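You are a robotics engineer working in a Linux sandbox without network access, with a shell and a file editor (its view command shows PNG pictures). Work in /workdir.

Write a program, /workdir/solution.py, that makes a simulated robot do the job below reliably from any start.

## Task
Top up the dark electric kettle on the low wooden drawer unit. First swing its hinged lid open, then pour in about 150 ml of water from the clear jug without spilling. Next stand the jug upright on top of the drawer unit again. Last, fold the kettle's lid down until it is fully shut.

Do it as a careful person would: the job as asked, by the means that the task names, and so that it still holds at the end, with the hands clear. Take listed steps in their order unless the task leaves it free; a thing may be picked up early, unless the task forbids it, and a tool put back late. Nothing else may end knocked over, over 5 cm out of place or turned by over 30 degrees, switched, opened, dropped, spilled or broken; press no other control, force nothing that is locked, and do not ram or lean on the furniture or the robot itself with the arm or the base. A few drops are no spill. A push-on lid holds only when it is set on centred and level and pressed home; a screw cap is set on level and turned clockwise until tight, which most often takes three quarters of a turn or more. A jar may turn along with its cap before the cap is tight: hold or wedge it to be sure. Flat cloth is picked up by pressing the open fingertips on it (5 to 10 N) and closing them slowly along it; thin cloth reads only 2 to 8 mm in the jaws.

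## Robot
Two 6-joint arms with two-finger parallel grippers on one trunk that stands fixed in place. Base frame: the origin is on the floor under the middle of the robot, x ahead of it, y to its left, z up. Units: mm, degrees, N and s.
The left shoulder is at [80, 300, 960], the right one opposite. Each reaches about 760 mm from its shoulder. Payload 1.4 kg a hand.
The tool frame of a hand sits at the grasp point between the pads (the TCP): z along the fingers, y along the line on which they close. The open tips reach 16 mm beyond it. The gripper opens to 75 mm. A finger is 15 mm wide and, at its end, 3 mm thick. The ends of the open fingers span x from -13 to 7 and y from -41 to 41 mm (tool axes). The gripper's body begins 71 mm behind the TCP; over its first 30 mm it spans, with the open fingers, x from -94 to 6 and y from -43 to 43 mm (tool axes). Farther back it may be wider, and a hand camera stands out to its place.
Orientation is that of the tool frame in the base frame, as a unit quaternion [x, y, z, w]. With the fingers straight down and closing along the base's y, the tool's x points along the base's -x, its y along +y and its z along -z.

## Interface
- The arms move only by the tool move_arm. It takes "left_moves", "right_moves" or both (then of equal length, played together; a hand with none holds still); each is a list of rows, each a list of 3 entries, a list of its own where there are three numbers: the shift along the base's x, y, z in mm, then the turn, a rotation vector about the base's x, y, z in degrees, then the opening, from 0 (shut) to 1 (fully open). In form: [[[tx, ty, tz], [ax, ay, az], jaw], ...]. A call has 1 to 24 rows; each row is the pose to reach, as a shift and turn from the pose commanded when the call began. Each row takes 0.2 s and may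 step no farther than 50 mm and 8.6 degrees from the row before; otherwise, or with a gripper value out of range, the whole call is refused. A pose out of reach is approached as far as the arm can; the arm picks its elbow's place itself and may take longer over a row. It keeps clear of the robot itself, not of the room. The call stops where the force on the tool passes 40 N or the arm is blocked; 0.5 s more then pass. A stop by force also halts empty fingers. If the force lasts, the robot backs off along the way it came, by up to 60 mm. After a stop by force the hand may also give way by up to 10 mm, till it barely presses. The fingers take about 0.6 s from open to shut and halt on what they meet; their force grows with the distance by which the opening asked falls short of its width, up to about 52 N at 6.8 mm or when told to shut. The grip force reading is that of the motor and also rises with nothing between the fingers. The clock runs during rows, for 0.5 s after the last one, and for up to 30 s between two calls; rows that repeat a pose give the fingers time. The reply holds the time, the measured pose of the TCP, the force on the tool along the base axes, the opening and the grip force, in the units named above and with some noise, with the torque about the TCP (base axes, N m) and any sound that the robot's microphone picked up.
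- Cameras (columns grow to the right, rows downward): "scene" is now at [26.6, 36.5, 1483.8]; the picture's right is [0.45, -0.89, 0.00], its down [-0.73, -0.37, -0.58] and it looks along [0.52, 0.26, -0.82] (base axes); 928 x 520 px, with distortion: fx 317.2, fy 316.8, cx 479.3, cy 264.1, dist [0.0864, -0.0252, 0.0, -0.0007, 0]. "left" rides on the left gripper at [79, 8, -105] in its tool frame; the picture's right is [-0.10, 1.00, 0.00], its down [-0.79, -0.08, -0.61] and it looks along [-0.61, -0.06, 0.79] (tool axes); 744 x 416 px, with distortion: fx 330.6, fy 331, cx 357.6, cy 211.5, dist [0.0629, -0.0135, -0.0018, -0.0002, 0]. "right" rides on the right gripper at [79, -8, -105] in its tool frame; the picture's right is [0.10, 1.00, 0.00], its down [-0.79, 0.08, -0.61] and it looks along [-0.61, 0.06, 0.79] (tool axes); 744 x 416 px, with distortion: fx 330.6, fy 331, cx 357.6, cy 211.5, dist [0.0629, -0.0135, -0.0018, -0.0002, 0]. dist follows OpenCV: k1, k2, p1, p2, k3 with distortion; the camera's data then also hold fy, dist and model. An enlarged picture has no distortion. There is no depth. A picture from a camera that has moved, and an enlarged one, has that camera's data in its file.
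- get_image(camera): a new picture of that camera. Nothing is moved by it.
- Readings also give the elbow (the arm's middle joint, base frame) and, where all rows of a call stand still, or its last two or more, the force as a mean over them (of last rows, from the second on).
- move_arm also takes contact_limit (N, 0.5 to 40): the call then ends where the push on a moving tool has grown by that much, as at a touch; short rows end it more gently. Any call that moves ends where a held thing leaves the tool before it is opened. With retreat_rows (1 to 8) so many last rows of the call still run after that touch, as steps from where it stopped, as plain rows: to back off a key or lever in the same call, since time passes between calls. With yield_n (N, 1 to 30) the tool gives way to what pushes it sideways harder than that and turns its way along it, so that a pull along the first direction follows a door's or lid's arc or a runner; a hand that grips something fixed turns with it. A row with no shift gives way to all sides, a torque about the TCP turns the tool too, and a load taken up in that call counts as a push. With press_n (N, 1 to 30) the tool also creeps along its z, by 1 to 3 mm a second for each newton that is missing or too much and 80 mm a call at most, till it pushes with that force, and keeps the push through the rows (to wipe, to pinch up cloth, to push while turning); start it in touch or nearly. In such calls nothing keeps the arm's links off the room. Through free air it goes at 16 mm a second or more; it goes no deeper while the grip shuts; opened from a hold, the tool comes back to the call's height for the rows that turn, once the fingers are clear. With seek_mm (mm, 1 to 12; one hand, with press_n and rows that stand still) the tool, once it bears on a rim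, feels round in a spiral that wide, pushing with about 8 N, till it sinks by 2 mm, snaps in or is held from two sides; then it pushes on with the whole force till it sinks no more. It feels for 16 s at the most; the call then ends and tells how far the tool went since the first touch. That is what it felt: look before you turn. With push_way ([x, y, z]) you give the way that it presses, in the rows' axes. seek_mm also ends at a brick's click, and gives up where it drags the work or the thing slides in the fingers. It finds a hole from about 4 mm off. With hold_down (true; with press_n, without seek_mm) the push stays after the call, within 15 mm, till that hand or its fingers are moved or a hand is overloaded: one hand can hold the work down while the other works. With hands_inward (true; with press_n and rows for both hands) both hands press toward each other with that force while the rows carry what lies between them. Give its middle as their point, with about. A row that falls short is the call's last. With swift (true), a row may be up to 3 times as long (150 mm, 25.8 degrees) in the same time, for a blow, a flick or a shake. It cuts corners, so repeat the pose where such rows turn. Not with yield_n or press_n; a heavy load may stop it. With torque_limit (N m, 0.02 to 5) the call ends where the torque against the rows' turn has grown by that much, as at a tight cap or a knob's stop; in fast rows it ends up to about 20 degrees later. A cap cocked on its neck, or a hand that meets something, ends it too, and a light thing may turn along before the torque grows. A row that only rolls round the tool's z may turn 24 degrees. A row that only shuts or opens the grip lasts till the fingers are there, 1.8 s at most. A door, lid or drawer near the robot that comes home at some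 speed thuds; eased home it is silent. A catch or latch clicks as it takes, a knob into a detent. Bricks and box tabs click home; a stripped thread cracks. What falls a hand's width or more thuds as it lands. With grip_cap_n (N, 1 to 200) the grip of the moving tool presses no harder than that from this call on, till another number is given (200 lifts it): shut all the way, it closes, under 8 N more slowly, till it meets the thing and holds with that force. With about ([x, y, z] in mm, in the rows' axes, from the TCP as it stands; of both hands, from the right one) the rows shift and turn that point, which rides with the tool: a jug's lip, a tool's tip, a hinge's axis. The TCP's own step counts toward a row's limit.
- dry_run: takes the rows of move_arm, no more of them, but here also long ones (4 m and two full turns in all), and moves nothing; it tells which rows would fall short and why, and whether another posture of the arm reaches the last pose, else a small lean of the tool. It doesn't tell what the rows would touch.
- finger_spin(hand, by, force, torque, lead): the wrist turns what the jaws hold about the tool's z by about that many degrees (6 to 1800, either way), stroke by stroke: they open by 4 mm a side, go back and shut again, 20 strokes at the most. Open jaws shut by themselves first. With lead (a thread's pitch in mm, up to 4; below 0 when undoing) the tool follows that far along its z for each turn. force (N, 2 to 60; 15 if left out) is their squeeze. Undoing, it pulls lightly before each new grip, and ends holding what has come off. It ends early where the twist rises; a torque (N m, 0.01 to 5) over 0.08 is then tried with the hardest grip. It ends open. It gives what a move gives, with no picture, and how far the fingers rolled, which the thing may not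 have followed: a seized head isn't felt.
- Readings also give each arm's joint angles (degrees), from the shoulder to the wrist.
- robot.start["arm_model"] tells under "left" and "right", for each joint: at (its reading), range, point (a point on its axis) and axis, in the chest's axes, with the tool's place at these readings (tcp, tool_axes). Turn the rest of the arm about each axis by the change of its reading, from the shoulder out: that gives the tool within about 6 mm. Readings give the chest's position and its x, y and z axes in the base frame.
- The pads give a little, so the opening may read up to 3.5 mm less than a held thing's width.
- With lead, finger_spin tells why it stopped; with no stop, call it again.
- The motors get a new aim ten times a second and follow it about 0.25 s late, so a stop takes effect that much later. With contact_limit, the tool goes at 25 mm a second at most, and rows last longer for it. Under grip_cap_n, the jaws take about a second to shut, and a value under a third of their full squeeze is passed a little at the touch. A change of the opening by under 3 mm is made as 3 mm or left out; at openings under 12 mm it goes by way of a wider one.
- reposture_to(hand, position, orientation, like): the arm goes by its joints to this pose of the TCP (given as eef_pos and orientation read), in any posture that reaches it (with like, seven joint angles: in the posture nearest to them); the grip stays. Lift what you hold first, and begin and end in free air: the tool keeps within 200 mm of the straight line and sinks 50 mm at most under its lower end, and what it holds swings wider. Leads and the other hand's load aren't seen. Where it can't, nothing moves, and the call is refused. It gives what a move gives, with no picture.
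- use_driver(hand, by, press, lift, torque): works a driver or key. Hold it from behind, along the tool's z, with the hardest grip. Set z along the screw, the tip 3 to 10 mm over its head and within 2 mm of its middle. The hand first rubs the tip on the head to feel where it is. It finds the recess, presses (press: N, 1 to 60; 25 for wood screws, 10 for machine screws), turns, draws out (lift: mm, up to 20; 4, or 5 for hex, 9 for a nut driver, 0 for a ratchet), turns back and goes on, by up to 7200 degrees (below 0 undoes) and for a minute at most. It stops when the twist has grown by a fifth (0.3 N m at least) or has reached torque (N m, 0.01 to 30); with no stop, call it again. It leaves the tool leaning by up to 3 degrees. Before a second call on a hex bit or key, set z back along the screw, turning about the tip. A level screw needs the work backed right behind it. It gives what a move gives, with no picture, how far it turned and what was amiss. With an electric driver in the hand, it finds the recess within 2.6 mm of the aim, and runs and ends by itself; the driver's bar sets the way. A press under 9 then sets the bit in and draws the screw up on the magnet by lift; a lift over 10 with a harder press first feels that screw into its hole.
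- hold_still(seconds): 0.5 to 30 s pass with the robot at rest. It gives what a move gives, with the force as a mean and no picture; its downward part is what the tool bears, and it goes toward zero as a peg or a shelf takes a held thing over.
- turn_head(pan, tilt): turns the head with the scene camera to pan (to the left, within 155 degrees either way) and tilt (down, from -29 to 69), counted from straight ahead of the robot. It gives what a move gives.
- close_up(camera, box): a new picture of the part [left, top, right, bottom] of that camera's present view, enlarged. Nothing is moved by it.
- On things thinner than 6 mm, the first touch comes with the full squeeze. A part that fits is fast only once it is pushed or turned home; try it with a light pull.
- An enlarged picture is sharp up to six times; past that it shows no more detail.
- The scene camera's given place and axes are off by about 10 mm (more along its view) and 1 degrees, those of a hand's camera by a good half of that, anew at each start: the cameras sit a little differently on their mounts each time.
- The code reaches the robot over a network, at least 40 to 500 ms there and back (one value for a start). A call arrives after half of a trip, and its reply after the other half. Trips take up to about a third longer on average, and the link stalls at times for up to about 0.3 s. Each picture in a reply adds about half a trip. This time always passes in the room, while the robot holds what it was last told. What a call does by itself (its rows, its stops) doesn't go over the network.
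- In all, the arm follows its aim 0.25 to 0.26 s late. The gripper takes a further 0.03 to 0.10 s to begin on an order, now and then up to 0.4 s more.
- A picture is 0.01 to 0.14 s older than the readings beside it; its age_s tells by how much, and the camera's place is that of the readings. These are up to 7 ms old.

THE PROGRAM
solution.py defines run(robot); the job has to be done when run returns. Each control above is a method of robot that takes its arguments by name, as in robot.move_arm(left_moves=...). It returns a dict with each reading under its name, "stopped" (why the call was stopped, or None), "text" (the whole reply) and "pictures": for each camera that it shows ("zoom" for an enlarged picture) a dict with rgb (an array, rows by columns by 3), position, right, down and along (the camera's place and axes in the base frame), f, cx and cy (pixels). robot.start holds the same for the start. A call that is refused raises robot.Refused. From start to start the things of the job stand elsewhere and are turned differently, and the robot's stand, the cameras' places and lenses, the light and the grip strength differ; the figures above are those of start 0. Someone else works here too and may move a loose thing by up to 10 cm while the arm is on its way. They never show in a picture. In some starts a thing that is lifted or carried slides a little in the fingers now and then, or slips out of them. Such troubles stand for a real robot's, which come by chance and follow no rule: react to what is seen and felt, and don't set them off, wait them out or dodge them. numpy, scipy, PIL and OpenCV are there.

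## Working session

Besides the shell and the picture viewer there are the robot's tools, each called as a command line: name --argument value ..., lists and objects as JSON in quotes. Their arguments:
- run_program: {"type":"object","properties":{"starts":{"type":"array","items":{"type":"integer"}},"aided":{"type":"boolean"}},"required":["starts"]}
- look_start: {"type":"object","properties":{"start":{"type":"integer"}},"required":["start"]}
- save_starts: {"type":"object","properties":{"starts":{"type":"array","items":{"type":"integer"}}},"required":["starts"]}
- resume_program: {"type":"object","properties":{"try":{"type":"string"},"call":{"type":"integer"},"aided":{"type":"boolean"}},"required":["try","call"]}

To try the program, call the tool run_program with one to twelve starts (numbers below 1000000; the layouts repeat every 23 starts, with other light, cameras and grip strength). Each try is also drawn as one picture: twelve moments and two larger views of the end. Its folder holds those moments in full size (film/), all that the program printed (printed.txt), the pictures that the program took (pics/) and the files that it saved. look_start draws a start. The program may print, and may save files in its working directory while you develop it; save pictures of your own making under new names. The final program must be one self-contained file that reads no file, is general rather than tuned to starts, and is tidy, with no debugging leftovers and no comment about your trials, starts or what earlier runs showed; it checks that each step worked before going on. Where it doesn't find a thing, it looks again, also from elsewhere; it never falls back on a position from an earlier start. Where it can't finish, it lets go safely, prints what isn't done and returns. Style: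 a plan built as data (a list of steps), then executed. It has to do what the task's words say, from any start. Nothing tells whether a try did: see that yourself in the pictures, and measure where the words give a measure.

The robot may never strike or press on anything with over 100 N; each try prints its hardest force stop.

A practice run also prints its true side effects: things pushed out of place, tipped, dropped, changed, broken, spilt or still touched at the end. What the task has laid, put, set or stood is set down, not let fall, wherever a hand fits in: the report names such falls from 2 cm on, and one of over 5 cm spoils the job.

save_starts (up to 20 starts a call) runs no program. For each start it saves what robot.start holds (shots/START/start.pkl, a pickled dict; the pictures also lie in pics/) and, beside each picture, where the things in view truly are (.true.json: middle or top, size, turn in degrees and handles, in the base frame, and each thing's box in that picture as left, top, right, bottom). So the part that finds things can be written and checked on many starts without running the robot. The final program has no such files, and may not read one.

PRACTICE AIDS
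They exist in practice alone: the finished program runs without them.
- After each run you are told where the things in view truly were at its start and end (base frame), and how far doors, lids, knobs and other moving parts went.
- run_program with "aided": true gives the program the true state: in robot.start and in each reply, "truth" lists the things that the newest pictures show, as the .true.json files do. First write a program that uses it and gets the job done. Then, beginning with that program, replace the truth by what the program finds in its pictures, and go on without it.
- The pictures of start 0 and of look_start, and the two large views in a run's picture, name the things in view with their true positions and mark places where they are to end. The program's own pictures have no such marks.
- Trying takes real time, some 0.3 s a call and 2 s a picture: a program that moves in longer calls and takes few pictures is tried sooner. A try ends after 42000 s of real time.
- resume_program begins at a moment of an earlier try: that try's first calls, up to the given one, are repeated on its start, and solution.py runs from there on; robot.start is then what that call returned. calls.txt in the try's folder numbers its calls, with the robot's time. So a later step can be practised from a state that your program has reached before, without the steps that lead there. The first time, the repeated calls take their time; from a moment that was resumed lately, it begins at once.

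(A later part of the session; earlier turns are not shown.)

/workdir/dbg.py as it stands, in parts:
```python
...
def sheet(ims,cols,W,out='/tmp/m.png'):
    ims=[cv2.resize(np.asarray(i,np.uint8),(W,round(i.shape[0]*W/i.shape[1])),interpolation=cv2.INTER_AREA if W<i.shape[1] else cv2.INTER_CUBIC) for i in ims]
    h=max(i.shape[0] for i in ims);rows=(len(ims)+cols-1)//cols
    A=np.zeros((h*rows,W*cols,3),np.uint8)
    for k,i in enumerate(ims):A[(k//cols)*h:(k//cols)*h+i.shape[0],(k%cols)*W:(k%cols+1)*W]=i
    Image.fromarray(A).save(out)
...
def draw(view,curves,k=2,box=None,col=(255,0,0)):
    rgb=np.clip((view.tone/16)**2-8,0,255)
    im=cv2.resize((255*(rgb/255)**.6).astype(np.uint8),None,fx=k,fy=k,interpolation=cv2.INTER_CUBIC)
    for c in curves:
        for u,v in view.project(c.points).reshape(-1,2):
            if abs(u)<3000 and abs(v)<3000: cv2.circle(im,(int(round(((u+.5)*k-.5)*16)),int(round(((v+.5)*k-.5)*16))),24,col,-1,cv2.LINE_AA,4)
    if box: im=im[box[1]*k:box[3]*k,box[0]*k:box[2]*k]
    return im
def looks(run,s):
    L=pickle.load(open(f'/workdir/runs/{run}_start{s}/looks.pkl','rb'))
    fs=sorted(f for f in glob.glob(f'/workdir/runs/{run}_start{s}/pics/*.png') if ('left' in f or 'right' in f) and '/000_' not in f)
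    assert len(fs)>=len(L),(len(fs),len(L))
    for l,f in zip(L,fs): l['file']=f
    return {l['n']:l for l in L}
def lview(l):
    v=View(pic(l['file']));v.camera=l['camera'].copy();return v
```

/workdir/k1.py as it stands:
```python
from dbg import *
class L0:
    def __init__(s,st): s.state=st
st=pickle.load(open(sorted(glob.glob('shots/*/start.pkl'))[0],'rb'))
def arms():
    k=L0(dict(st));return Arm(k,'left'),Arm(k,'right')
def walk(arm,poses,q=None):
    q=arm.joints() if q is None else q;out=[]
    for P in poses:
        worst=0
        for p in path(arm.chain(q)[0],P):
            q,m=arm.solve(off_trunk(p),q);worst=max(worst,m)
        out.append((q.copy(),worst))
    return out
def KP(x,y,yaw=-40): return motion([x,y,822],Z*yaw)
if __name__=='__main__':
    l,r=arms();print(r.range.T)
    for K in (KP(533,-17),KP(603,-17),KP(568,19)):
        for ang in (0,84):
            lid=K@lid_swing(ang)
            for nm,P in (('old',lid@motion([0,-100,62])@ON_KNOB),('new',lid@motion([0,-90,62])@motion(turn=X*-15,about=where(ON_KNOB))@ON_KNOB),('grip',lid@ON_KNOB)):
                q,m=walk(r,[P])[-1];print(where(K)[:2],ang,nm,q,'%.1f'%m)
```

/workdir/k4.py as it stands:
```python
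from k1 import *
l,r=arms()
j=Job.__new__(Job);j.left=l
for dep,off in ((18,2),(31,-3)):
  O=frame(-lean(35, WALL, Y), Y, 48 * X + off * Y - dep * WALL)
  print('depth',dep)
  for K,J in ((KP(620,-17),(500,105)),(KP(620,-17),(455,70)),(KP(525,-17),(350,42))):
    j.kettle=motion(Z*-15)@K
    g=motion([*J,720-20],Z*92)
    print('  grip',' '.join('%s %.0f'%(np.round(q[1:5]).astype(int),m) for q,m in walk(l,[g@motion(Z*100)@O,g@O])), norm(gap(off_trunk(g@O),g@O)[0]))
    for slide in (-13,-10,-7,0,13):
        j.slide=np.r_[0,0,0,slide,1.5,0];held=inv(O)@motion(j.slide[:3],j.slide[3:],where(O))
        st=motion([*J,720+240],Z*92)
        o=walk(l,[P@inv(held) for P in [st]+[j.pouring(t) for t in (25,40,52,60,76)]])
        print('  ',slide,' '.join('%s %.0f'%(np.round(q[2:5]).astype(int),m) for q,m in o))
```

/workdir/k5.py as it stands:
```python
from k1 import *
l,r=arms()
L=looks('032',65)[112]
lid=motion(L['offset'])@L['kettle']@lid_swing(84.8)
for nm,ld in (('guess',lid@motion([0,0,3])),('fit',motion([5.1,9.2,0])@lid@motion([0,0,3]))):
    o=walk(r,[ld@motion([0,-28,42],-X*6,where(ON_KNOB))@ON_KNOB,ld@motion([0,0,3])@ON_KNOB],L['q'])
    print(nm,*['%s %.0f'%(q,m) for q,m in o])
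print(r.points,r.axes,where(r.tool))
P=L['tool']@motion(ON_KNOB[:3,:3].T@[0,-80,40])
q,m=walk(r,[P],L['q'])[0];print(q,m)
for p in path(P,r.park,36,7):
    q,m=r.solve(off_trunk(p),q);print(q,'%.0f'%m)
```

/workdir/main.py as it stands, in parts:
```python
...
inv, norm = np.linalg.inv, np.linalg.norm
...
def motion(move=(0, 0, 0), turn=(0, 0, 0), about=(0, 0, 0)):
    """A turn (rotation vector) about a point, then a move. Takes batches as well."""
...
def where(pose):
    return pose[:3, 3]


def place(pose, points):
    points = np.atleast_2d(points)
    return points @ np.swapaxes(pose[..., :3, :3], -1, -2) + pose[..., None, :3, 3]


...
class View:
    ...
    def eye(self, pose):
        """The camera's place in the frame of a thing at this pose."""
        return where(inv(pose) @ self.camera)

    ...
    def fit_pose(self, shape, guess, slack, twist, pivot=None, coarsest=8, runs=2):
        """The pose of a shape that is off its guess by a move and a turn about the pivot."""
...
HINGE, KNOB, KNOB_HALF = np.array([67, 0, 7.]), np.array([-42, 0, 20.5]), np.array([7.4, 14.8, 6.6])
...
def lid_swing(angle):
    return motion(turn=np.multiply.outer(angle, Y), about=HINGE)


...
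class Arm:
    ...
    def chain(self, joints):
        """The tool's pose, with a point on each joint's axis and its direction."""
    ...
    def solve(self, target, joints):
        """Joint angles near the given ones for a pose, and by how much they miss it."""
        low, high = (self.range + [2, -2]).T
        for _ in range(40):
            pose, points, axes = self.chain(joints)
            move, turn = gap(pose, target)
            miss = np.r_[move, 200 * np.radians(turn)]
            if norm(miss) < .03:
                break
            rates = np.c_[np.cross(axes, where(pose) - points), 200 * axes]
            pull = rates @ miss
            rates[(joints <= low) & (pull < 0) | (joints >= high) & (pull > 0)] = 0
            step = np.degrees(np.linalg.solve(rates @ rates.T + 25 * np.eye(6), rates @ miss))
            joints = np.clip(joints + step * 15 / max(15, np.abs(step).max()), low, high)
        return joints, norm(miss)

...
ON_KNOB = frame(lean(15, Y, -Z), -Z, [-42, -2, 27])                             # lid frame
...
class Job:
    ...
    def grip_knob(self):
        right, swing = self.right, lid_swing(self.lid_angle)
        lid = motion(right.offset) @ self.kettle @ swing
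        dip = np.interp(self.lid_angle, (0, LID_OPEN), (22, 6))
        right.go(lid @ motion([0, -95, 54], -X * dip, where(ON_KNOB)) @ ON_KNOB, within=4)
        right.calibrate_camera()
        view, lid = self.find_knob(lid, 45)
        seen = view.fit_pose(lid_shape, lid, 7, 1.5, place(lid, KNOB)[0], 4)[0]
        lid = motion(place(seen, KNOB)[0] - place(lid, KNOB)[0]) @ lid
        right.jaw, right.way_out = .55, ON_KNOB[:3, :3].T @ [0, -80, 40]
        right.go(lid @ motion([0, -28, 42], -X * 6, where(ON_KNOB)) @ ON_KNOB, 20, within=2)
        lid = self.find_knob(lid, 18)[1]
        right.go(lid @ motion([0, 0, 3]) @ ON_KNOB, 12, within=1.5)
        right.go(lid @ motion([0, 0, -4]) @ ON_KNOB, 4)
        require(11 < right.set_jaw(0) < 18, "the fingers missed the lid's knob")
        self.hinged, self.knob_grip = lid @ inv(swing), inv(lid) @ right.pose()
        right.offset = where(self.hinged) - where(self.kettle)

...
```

```bash
cd /workdir && python - <<'E'
s=open('main.py').read()
def rep(a,b):
    global s
    assert s.count(a)==1,(a,s.count(a))
    s=s.replace(a,b)
rep("""            step = np.degrees(np.linalg.solve(rates @ rates.T + 25 * np.eye(6), rates @ miss))
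            joints = np.clip(joints + step * 15 / max(15, np.abs(step).max()), low, high)
""","""            damping = (25 + 300 * norm(miss)) * np.eye(6)
            step = np.degrees(np.linalg.solve(rates @ rates.T + damping, rates @ miss))
            joints = np.clip(joints + step, low, high)
""")
rep("""        seen = view.fit_pose(lid_shape, lid, 7, 1.5, place(lid, KNOB)[0], 4)[0]
        lid = motion(place(seen, KNOB)[0] - place(lid, KNOB)[0]) @ lid
""","""        if self.lid_angle < 30:     # the edge of a level lid also tells how far away the knob is
            seen = view.fit_pose(lid_shape, lid, 7, 1.5, place(lid, KNOB)[0], 4)[0]
            lid = motion(place(seen, KNOB)[0] - place(lid, KNOB)[0]) @ lid
""")
open('main.py','w').write(s)
E
python k5.py | sed -n '1,2p;14,24p'
cat > k6.py <<'E'
from k1 import *
l,r=arms()
for K in (KP(618,-17,-32),KP(610,-17,-35),KP(603,-17,-43),KP(580,25,-33),KP(520,-17,-44),KP(533,-17,-33)):
    lid=K@lid_swing(85);G=lid@ON_KNOB
    seq=[lid@motion([0,-95,54],-X*6,where(ON_KNOB))@ON_KNOB,lid@motion([0,-28,42],-X*6,where(ON_KNOB))@ON_KNOB,G,G@motion(ON_KNOB[:3,:3].T@[0,-80,40]),r.park]
    print(where(K)[:2],*['%s %.0f'%(np.round(q[2:5]).astype(int),m) for q,m in walk(r,seq)])
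E
python k6.py; python k4.py | head -7
python - <<'E'
from dbg import *
ims=[]
for run,s in (('032',47),('032',53)):
    L=[l for l in looks(run,s).values() if l['side']=='right'][-2:]
    ims+=[draw(lview(l),[],1) for l in L]
sheet(ims,2,600)
E
```

```text
guess [  1.4  89.8  16.  -10.8  19.9  80.4] 10 [  6.   78.2  41.6 -26.9  28.5  82.5] 0
fit [  2.2  89.8  16.  -11.3  21.5  80.8] 14 [  6.8  81.2  35.2 -23.7  29.3  82.6] 0
[-12.8  78.1  33.1   2.5   4.3  61.4] 0.022840189368139984
[-12.9  79.3  28.5  12.9   4.5  54.3] 0
[-13.   83.7  16.   32.9   5.3  42.4] 2
[-13.2  81.9  16.   44.9   7.3  31.8] 6
[-13.4  79.9  16.   57.5  10.5  20.8] 9
[-13.7  77.9  16.   68.9  14.8  10.9] 10
[-13.8  75.9  16.   78.5  20.    2.9] 8
[-13.8  73.7  16.4  86.   25.9  -3.1] 4
[-13.5  64.8  30.2  83.9  32.3  -6.2] 0
[-13.   55.2  44.8  79.1  39.1  -6.8] 0
[-12.3  47.9  54.8  76.2  46.   -6.9] 0
[618. -17.] [16 -9 10] 18 [ 16 -12  20] 34 [ 16 -13  25] 7 [ 25 -15  15] 0 [95 69 90] 0
[610. -17.] [27 -9 10] 5 [ 16 -11  19] 18 [ 36 -23  26] 0 [ 50 -29  18] 0 [95 69 90] 0
[603. -17.] [ 68 -35  17] 0 [ 47 -27  23] 0 [ 63 -38  34] 0 [ 77 -44  25] 0 [95 69 90] 0
[580.  25.] [ 49 -23  12] 0 [ 16 -10  19] 4 [ 50 -31  29] 0 [ 62 -35  20] 0 [95 69 90] 0
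[520. -17.] [102 -53  17] 0 [ 90 -49  24] 0 [ 98 -57  36] 0 [108 -60  26] 0 [95 69 90] 0
[533. -17.] [ 73 -30   8] 0 [ 62 -31  14] 0 [ 78 -45  25] 0 [ 83 -45  16] 0 [95 69 90] 0
depth 18
  grip [ 36 111  -1  99] 0 [ 53 110 -17  99] 0 0.0
   -13 [73 54 95] 0 [16 66 96] 18 [ 16  54 111] 11 [ 16  44 122] 9 [ 28  32 130] 0 [ 56  -4 142] 0
   -10 [78 49 96] 0 [16 66 95] 9 [ 16  54 111] 5 [ 16  44 122] 4 [ 38  26 129] 0 [ 59  -7 141] 0
   -7 [83 44 97] 0 [17 66 95] 0 [ 26  49 111] 0 [ 23  40 122] 0 [ 43  22 129] 0 [ 61  -9 141] 0
   0 [ 93  33 100] 0 [57 41 96] 0 [ 51  32 112] 0 [ 45  25 123] 0 [ 54  14 130] 0 [ 64 -12 142] 0
   13 [110  11 105] 0 [80 17 87] 0 [ 76   7 102] 0 [ 71  -1 112] 0 [ 76 -10 118] 0 [ 82 -30 128] 0
```

View /tmp/m.png

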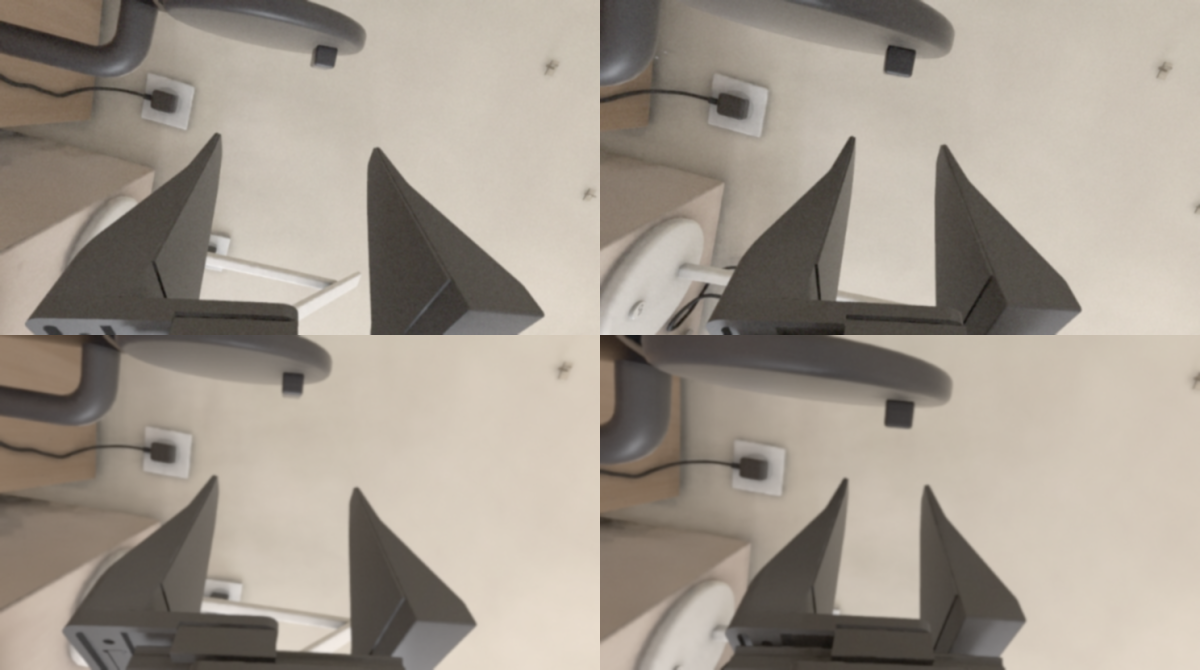

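```bash
cd /workdir && cat > k6.py <<'E'
from k1 import *
l,r=arms();rng=np.random.default_rng(0)
for K in (KP(618,-17,-32),KP(610,-17,-35),KP(533,-17,-38)):
  for roll in (0,-20,-35,-50,20,35,50):
    lid=K@lid_swing(85);G=lid@ON_KNOB;R=lid@motion(turn=Y*roll,about=KNOB)
    seq=[R@motion([0,-95,54],-X*6,where(ON_KNOB))@ON_KNOB,R@motion([0,-28,42],-X*6,where(ON_KNOB))@ON_KNOB,G]
    o=walk(r,seq);E=[]
    for _ in range(30):
        sk=rng.normal(0,1,6)*[.5,.5,.5,3,3,3]
        seen=r.chain(o[1][0])[0]@inv(r.chain(o[1][0]+sk)[0])@G
        q,m=r.solve(seen,o[2][0]);E.append(where(inv(lid)@r.chain(q+sk)[0])-where(ON_KNOB))
    cam=[place(inv(lid)@r.chain(q)[0],[79,-8,-105])[0]-KNOB for q,m in o[:2]]
    print(where(K)[:2],roll,*['%s %.0f'%(np.round(q[2:]).astype(int),m) for q,m in o],'err',np.std(E,0),'cam',*np.round(cam))
E
python k6.py
```

```text
[618. -17.] 0 [16 -9 10 79] 18 [ 16 -12  20  81] 34 [ 16 -13  25  82] 7 err [0.9 0.2 0.8] cam [   8. -227.    7.] [   6. -166.  -23.]
[618. -17.] -20 [16 19 14 41] 17 [16  6 22 51] 31 [ 16 -13  25  82] 7 err [2.3 1.3 1.7] cam [   4. -224.    9.] [  10. -163.  -16.]
[618. -17.] -35 [16 34 20 17] 14 [16 19 26 29] 26 [ 16 -13  25  82] 7 err [4.9 2.9 2.1] cam [  -2. -224.   12.] [   8. -161.   -9.]
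[618. -17.] -50 [16 44 26 -2] 4 [16 29 31 10] 16 [ 16 -13  25  82] 7 err [4.1 4.8 3.7] cam [ -12. -224.   19.] [   2. -159.   -0.]
[618. -17.] 20 [ 16 -35  12 116] 20 [ 16 -29  21 112] 35 [ 16 -13  25  82] 7 err [1.9 0.6 1.2] cam [   7. -226.    3.] [  -0. -165.  -25.]
[618. -17.] 35 [ 16 -22  11 116] 37 [ 16 -22  20 116] 44 [ 16 -13  25  82] 7 err [1.  0.7 1.7] cam [   2. -222.   10.] [  -7. -161.  -20.]
[618. -17.] 50 [ 26 -14   9 116] 62 [ 16  -9  19 116] 69 [ 16 -13  25  82] 7 err [1.5 0.7 3.1] cam [  -4. -221.   18.] [ -16. -159.  -11.]
[610. -17.] 0 [27 -9 10 75] 5 [ 16 -11  19  81] 18 [ 36 -23  26  83] 0 err [1.9 1.4 1.1] cam [   8. -223.   24.] [   7. -162.   -5.]
[610. -17.] -20 [16 28 15 34] 3 [16 11 22 48] 16 [ 36 -23  26  83] 0 err [4.  2.1 3.1] cam [  -0. -223.   23.] [   7. -160.   -1.]
[610. -17.] -35 [24 36 21 14] 0 [16 23 27 27] 12 [ 36 -23  26  83] 0 err [4.9 3.9 5.2] cam [  -7. -223.   25.] [   4. -159.    4.]
[610. -17.] -50 [45 28 28  1] 0 [16 33 33  9] 3 [ 36 -23  26  83] 0 err [4.4 5.9 7.1] cam [ -14. -223.   22.] [  -3. -157.   11.]
[610. -17.] 20 [ 28 -42  12 116] 10 [ 16 -32  20 114] 20 [ 36 -23  26  83] 0 err [3.1 2.1 3.3] cam [  11. -222.   19.] [   5. -162.   -9.]
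[610. -17.] 35 [ 44 -37  13 116] 37 [ 16 -23  20 116] 38 [ 36 -23  26  83] 0 err [1.6 2.6 4.2] cam [   4. -220.   15.] [  -3. -156.   -4.]
[610. -17.] 50 [ 50 -27  12 116] 64 [ 20 -12  18 116] 68 [ 36 -23  26  83] 0 err [2.3 2.2 3.5] cam [  -4. -221.   18.] [ -12. -154.    5.]
[533. -17.] 0 [ 85 -41  12  77] 0 [ 73 -39  19  80] 0 [ 85 -49  30  83] 0 err [3.3 3.  0.9] cam [   8. -223.   24.] [   8. -156.   12.]
[533. -17.] -20 [83 -6 17 36] 0 [ 73 -12  23  45] 0 [ 85 -49  30  83] 0 err [4.4 2.9 3.4] cam [  -1. -223.   26.] [   3. -156.   14.]
[533. -17.] -35 [85  4 23 18] 0 [75 -2 29 26] 0 [ 85 -49  30  83] 0 err [5.1 5.3 6.6] cam [  -7. -223.   25.] [  -1. -156.   15.]
[533. -17.] -50 [90  5 30  5] 0 [79  1 36 11] 0 [ 85 -49  30  83] 0 err [5.5 5.5 7.7] cam [ -14. -223.   22.] [  -4. -156.   14.]
[533. -17.] 20 [ 85 -73  14 116] 9 [ 72 -66  20 116] 3 [ 85 -49  30  83] 0 err [4.9 4.  4.2] cam [  12. -222.   19.] [  11. -156.    8.]
[533. -17.] 35 [ 90 -63  15 116] 37 [ 78 -57  22 116] 36 [ 85 -49  30  83] 0 err [1.8 3.1 3.8] cam [   5. -220.   15.] [   0. -153.    4.]
[533. -17.] 50 [ 93 -52  14 116] 66 [ 81 -46  21 116] 70 [ 85 -49  30  83] 0 err [1.7 3.1 3.6] cam [  -3. -221.   18.] [ -11. -153.    8.]
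```

```bash
cd /workdir && wc -l main.py dev.py && sed -n 1,420p main.py
```

```text
 1000 main.py
   70 dev.py
 1070 total
"""Top up the kettle: open its lid, pour 150 ml from the jug, stand the jug down, shut the lid.

Things are found by fitting wire models of them to pictures: roughly with the head camera, then
closely with the camera of the hand that is to touch them. The left hand holds the kettle down by
its spout while the right hand lifts the lid by its knob. The left hand then takes the jug by its
rim and pours in portions, reading the water level after each.

Units are mm, degrees, N and ml. Poses are 4 x 4 matrices.
"""
from collections import namedtuple
from itertools import combinations, product

import cv2
import numpy as np
from scipy.optimize import brentq
from scipy.spatial.transform import Rotation

WANTED_ML = 150
X, Y, Z = np.eye(3)
inv, norm = np.linalg.inv, np.linalg.norm


class Trouble(Exception):
    """A step did not have the effect that it should have."""


def require(condition, complaint):
    if not condition:
        raise Trouble(complaint)


# ---------------------------------------------------------------------------- geometry

def unit(vector):
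    return vector / norm(vector, axis=-1, keepdims=True)


def lean(angle, start=X, toward=Y):
    """The direction that lies at this angle from one axis toward another."""
    angle = np.radians(angle)
    return np.multiply.outer(np.cos(angle), start) + np.multiply.outer(np.sin(angle), toward)


def bearing(vector):
    return np.degrees(np.arctan2(vector[1], vector[0]))


def motion(move=(0, 0, 0), turn=(0, 0, 0), about=(0, 0, 0)):
    """A turn (rotation vector) about a point, then a move. Takes batches as well."""
    move, turn = np.broadcast_arrays(np.asarray(move, float), np.asarray(turn, float))
    rotation = Rotation.from_rotvec(np.radians(turn)).as_matrix()
    result = np.tile(np.eye(4), move.shape[:-1] + (1, 1))
    result[..., :3, :3] = rotation
    result[..., :3, 3] = move + about - rotation @ about
    return result


def frame(z, x, origin):
    result = np.eye(4)
    y = unit(np.cross(z, x))
    result[:3] = np.c_[np.cross(y, unit(z)), y, unit(z), origin]
    return result


def where(pose):
    return pose[:3, 3]


def place(pose, points):
    points = np.atleast_2d(points)
    return points @ np.swapaxes(pose[..., :3, :3], -1, -2) + pose[..., None, :3, 3]


def gap(start, end):
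    """The move and the turn that lead from one pose to another."""
    turn = Rotation.from_matrix(end[:3, :3] @ start[:3, :3].T).as_rotvec(degrees=True)
    return where(end) - where(start), turn


def upright(pose):
    return frame(Z, pose[:3, 0], where(pose))


def tilt_of(pose):
    return np.degrees(np.arccos(np.clip(pose[2, 2], -1, 1)))


def path(start, end, stride=30, swing=6):
    """Poses along a straight way that begins and ends gently."""
    move, turn = gap(start, end)
    count = int(np.ceil(1.5 * max(1, norm(move) / stride, norm(turn) / swing)))
    shares = (1 - np.cos(np.linspace(0, np.pi, count + 1)[1:])) / 2
    return [motion(move * s, turn * s, where(start)) @ start for s in shares]


# ---------------------------------------------------------------------------- pictures

Curve = namedtuple("Curve", "points kind weight")


def blur(image, scale):
    return cv2.GaussianBlur(image, (0, 0), scale)


def slopes(image):
    return cv2.Sobel(image, -1, 1, 0, scale=1 / 8), cv2.Sobel(image, -1, 0, 1, scale=1 / 8)


def nearby_peak(image):
    return cv2.dilate(image, np.ones((5, 5), np.uint8))


def moved(curves, pose):
    return [curve._replace(points=place(pose, curve.points)) for curve in curves]


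class View:
    """A picture with its camera, to which wire models can be fitted.

    A curve of kind "edge" matches any edge, "dark" the outline of a dark thing, and "blue" a
    thin bluish line, as which the jug's edges and the water line show.
    """

    def __init__(self, picture):
        self.tone = blur(16 * np.sqrt(np.asarray(picture["rgb"], np.float32) + 8), 1)
        self.camera = frame(np.array(picture["along"]), picture["right"], picture["position"])
        self.focal = np.array([picture["f"], picture.get("fy", picture["f"])])
        self.centre = np.array([picture["cx"], picture["cy"]])
        self.distortion = picture.get("dist", np.zeros(5))
        self.maps = {}

    def eye(self, pose):
        """The camera's place in the frame of a thing at this pose."""
        return where(inv(pose) @ self.camera)

    def project(self, points):
        local = (points - where(self.camera)) @ self.camera[:3, :3]
        depth = np.maximum(local[..., 2], 1)
        x, y = local[..., 0] / depth, local[..., 1] / depth
        k1, k2, p1, p2 = self.distortion[:4]
        r2 = np.minimum(x * x + y * y, 2.5)
        gain = 1 + r2 * (k1 + k2 * r2) + 2 * (p1 * y + p2 * x)
        return np.stack([x * gain + p2 * r2, y * gain + p1 * r2], -1) * self.focal + self.centre

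    def features(self, kind):
        """For each pixel, the direction across the feature, scaled by how clear the feature is."""
        if kind == "dark":
            gx, gy = slopes(self.tone.mean(2))
            energy = gx * gx + gy * gy
            return np.dstack([gx, gy]) * (np.sqrt(energy) / (nearby_peak(energy) + 2))[..., None]
        if kind == "edge":
            gx, gy = slopes(self.tone)
            xx, yy, xy = (gx * gx).mean(2), (gy * gy).mean(2), (gx * gy).mean(2)
            return np.dstack([xx - yy, 2 * xy]) / (nearby_peak(xx + yy) + 1)[..., None]
        gx, gy = slopes(blur(self.tone @ np.float32([-1, .5, .5]), 1))
        (xx, xy), yy = slopes(gx), slopes(gy)[1]
        split = np.hypot(xx - yy, 2 * xy) + 1e-6
        energy = np.maximum(split - xx - yy, 0) ** 2 / 4
        peak = nearby_peak(energy)
        clearness = energy / (peak + .005 + 2 * np.median(peak))
        return np.dstack([yy - xx, -2 * xy]) * (clearness / split)[..., None]

    def score(self, curves, scale=1):
        """How well each of a batch of models lies on the picture's features."""
        total = 0
        for points, kind, weight in curves:
            if (kind, scale) not in self.maps:
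                if kind not in self.maps:
                    self.maps[kind] = self.features(kind)
                self.maps[kind, scale] = blur(self.maps[kind], scale) * np.hypot(1, .7 * scale)
            pixels = self.project(points.reshape(-1, *points.shape[-2:])).astype(np.float32)
            found = cv2.remap(self.maps[kind, scale], pixels, None, cv2.INTER_LINEAR)
            along = np.gradient(pixels, axis=1)
            across = 1j * (along[..., 0] + 1j * along[..., 1])
            across /= np.abs(across) + 1e-6
            if kind != "dark":
                across *= across
            total += weight * (found[..., 0] * across.real + found[..., 1] * across.imag).mean(1)
        return total / sum(curve.weight for curve in curves)

    def fit(self, model, spread, coarsest=8, runs=2):
        """The parameters, about zero within their spread, at which the model scores best."""
        random = np.random.default_rng(0)
        count, results = len(spread), []
        for _ in range(runs):
            mean, cover = np.zeros(count), np.eye(count)
            for scale in (s for s in (14, 8, 4, 2, 1, .6) if s <= coarsest):
                for _ in range(6):
                    trials = random.multivariate_normal(mean, cover, 60 * count)
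                    merit = self.score(model(trials * spread), scale) - .004 * (trials ** 2).sum(1)
                    steps = trials[np.argsort(-merit)[:7 * count]] - mean
                    mean = mean + steps.mean(0)
                    cover = .25 * cover + .75 * steps.T @ steps / len(steps)
                cover *= 1.5
            results.append((self.score(model(mean[None] * spread))[0], mean * spread))
        score, best = max(results, key=lambda result: result[0])
        return best, score

    def fit_pose(self, shape, guess, slack, twist, pivot=None, coarsest=8, runs=2):
        """The pose of a shape that is off its guess by a move and a turn about the pivot."""
        pivot = where(guess) if pivot is None else pivot

        def pose(p):
            return motion(turn=p[..., 3:], about=pivot) @ motion(p[..., :3]) @ guess

        curves = shape(self.eye(guess))
        spread = np.r_[np.ones(3) * slack, np.ones(3) * twist]
        best, score = self.fit(lambda p: moved(curves, pose(p)), spread, coarsest, runs)
        if coarsest > 2:
            return self.fit_pose(shape, pose(best), slack / 4, twist / 3, pivot, 2, 1)
        return pose(best), score

    def candidates(self, curves, height, count):
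        """The poses at this height, x toward the camera, where the curves lie best on the picture."""
        axis = np.arange(-500, 500, 7.)
        spots = np.array(list(product(axis + 600, axis, [height])))
        pixels = self.project(spots)
        spots = spots[((pixels > 0) & (pixels < self.tone.shape[1::-1])).all(1)]
        poses = motion(spots, np.outer(bearing((where(self.camera) - spots).T), Z))
        merit = self.score(moved(curves, poses), 2)
        for _ in range(count):
            best = merit.argmax()
            merit[norm(spots - spots[best], axis=1) < 40] = -1
            yield poses[best]


# ---------------------------------------------------------------------------- the things' shapes

UNIT_HEIGHT = 600
FINGER = np.array([[-34.8, .8, -19.9], [-7.2, .1, 15], [5.4, .2, 15.6],
                   [5.9, 2.8, 15.5], [6.3, 7.3, -12.1], [6.7, 16.8, -36]])

# The kettle's frame sits in the middle of its mouth; x points from the spout to the hinge.
KETTLE_HEIGHT, KETTLE_RADIUS, LID_OPEN = 222, 70, 85
HINGE, KNOB, KNOB_HALF = np.array([67, 0, 7.]), np.array([-42, 0, 20.5]), np.array([7.4, 14.8, 6.6])

# The jug's frame sits in the middle of its rim.
JUG_HEIGHT, JUG_DEPTH, JUG_RADIUS, JUG_BORE, JUG_TAPER = 120, 116, 48.6, 46.9, 1 / 12
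JUG_WEIGHT = 1.9


def line(start, end, count=8):
    """Points of a straight edge, without its rounded ends."""
    return np.linspace(start, end, count + 2)[1:-1]


def ring(radius, height, start=0, end=360, count=48):
    return lean(np.linspace(start, end, count)) * radius + Z * height


def tube(spine, radius, eye):
    """One of the two outlines of a round bar; the sign of the radius tells which."""
    return spine + radius * unit(np.cross(np.gradient(spine, axis=0), eye - spine))


def flanks(eye, top, bottom, depth, kind, weight):
    """The two side outlines of a cone, and the bearings at which they lie."""
    share = (top + eye[2] * (top - bottom) / depth) / np.hypot(*eye[:2])
    half = np.degrees(np.arccos(np.clip(share, -1, 1)))
    sides = bearing(eye) - half, bearing(eye) + half
    return [Curve(line(lean(s) * top, lean(s) * bottom - Z * depth, 16), kind, weight)
            for s in sides], sides


def finger_shape(width):
    curves = []
    for side in (1, -1):
        corners = ((FINGER + Y * width / 2) * [1, side, 1])[::-side]
        for start, end in zip(corners, corners[1:]):
            count = 10 if norm(end - start) > 5 else 4
            curves.append(Curve(line(start, end, count), "dark", count))
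    return curves


def lid_swing(angle):
    return motion(turn=np.multiply.outer(angle, Y), about=HINGE)


def knob_shape(eye, weight=.25):
    curves, axes = [], np.diag(KNOB_HALF)
    for (i, j), a, b in product(combinations(range(3), 2), (1, -1), (1, -1)):
        if a * (eye - KNOB)[i] > KNOB_HALF[i] or b * (eye - KNOB)[j] > KNOB_HALF[j]:
            middle, half = KNOB + a * axes[i] + b * axes[j], axes[3 - i - j]
            curves.append(Curve(line(middle - half, middle + half, 5), "edge", weight))
    return curves


def knob_face():
    """The end of the knob that faces the right hand, a dark square."""
    corners = KNOB + KNOB_HALF * np.array([[1, -1, 1], [-1, -1, 1], [-1, -1, -1], [1, -1, -1], [1, -1, 1]])
    return [Curve(line(start, end, 6), "dark", 1) for start, end in zip(corners, corners[1:])]


def lid_shape(eye):
    """The lid in its own frame: seen from above its far edge and knob, from below all its edge."""
    if eye[2] < -40:
        return [Curve(tube(ring(62, 7), -6, eye), "edge", 3)]
    far = ring(63, 9, bearing(eye) + 70, bearing(eye) + 290)
    return [Curve(tube(far, 4.8, eye), "edge", 3)] + knob_shape(eye)


def kettle_body(eye, angle=0):
    """The parts of the kettle that look the same however it is turned."""
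    curves, (first, last) = flanks(eye, 70, 75.5, 190, "edge", .7)
    if angle > 30:
        curves.append(Curve(ring(69.5, 0), "edge", 3))
    else:
        curves.append(Curve(ring(69, 1, first + 10, last - 10, 24), "edge", 1.5))
    return curves + [Curve(ring(79.5, -198, bearing(eye) - 80, bearing(eye) + 80, 24), "edge", .7)]


def kettle_shape(eye, angle=0):
    swing = lid_swing(angle)
    spout = [Curve(line([-89, 0, -1], [-66, y, -1]), "edge", .3) for y in (-25, 25)]
    return kettle_body(eye, angle) + spout + moved(lid_shape(place(inv(swing), eye)[0]), swing)


def kettle_outline():
    """The kettle as a dark patch, seen from above and from along x."""
    return [Curve(ring(68, 9, 90, 270, 20), "dark", 1), Curve(line([0, -70, 0], [0, -76, -190]), "dark", 1),
            Curve(ring(84, -215, -90, 90, 20), "dark", 1), Curve(line([0, 76, -190], [0, 70, 0]), "dark", 1)]


def jug_shape(eye):
    curves, _ = flanks(eye, 49, 39.2, JUG_HEIGHT, "blue", .6)
    floor = ring(37.3, -JUG_DEPTH, bearing(eye) - 60, bearing(eye) + 60, 16)
    return curves + [Curve(ring(JUG_RADIUS, 0), "blue", 3), Curve(floor, "blue", .6)]


def near_jug_shape(eye):
    """The jug from close by, where its outline also shows as a plain edge."""
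    outline, _ = flanks(eye, 50, 40.2, JUG_HEIGHT, "edge", .9)
    return jug_shape(eye) + outline + [Curve(ring(JUG_RADIUS + .5, 0), "edge", 2.4)]


def handle_shape(eye):
    corners = np.array([[50, 0, -18], [82.5, 0, -18], [82.5, 0, -84], [45, 0, -84]])
    return [Curve(tube(line(start, end), radius, eye), "blue", 1)
            for start, end in zip(corners, corners[1:]) for radius in (5, -5)]


def water_line(level, slope_x=0., slope_y=0.):
    """Where a surface that cuts the jug's axis at this level meets the wall. Takes batches."""
    level, slope_x, slope_y = (np.asarray(v)[..., None] for v in (level, slope_x, slope_y))
    around = ring(1, 0, count=60)
    rise = slope_x * around[:, 0] + slope_y * around[:, 1]
    radius = (JUG_BORE + JUG_TAPER * level) / (1 - JUG_TAPER * rise)
    return [Curve(around * radius[..., None] + Z * (level + rise * radius)[..., None], "blue", 1)]


def volume_under(level, slope=0.):
    """What the jug holds under a surface at this level on the axis and this slope across it."""
    height = np.linspace(-JUG_DEPTH, 0, 465)
    radius = JUG_BORE + JUG_TAPER * height
    wet = np.arccos(np.clip((height - level) / (slope * radius + 1e-9), -1, 1))
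    return (radius ** 2 * (wet - np.sin(2 * wet) / 2)).mean() * JUG_DEPTH / 1000


def tilt_that_keeps(volume):
    """The tilt at which this much water just reaches the jug's lip."""
    def excess(tilt):
        slope = np.tan(np.radians(tilt))
        return volume_under(-JUG_BORE * slope, slope) - np.clip(volume, 3, 600)
    return brentq(excess, 0, 88)


def read_water(view, jug, slope_slack, expected=None):
    """The volume in the jug, and how clearly its water line shows."""
    slope = -jug[2, :2] / jug[2, 2]
    levels = np.arange(-JUG_DEPTH - 15, -15)
    volumes = np.array([volume_under(level, norm(slope)) for level in levels])
    levels = levels[(volumes > 8) & (True if expected is None else np.abs(volumes - expected) < 50)]
    level = levels[view.score(moved(water_line(levels, *slope), jug), 2).argmax()]
    start = np.r_[level, slope]
    best, score = view.fit(lambda p: moved(water_line(*(start + p).T), jug),
                           np.array([2, slope_slack, slope_slack]), 4)
    return volume_under(level + best[0], norm(slope + best[1:])), score


def read_lid(view, kettle):
    """The lid's angle."""
    def score(angle, scale):
        lid = kettle @ lid_swing(angle)
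        return view.score(moved(lid_shape(view.eye(lid)), lid), scale)[0]

    rough = max(np.arange(0, 90, 1.5), key=lambda angle: score(angle, 2))
    return max(rough + np.arange(-2, 2, .1), key=lambda angle: score(angle, 1))


def fit_kettle(view, guess, angle):
    """The kettle's pose, lid angle and score, from a rough place and angle and any turn."""
    def shape(eye):
        return kettle_shape(eye, angle)

    def round_parts(eye):
        return kettle_body(eye, angle) + (lid_shape(eye)[:1] if angle < 30 else [])

    guess = view.fit_pose(round_parts, guess, 9, np.array([.5, .5, .01]), coarsest=14)[0]
    turned = [guess @ motion(turn=Z * yaw) for yaw in range(0, 360, 3)]
    kettle = max(turned, key=lambda pose: view.score(moved(shape(view.eye(pose)), pose), 2)[0])
    for slack in (5, 2):
        kettle, score = view.fit_pose(shape, kettle, slack, np.array([.1, .1, .6]) * slack, None, 4, 1)
        angle = read_lid(view, kettle)
    return kettle, angle, score


# ---------------------------------------------------------------------------- the robot

STIFFNESS = np.array([80, 80, 80, 10, 10, 10])      # of the joints, N m per radian
STICTION = np.array([.19, .72, .33, .42, .3, .3])   # by how many degrees a joint trails its aim
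BIAS_LIMIT = np.array([1.5, 2, 2, 4, 4, 4])
NO_LOAD = 0, np.zeros(3)


def off_trunk(tool):
    """The pose, moved ahead as far as needed to keep the hand's camera off the trunk's beam."""
    x, _, z = place(tool, [79, 0, -105])[0]
    return motion(X * max(0, 210 - x - 1.5 * max(0, abs(z - 818) - 52))) @ tool
```

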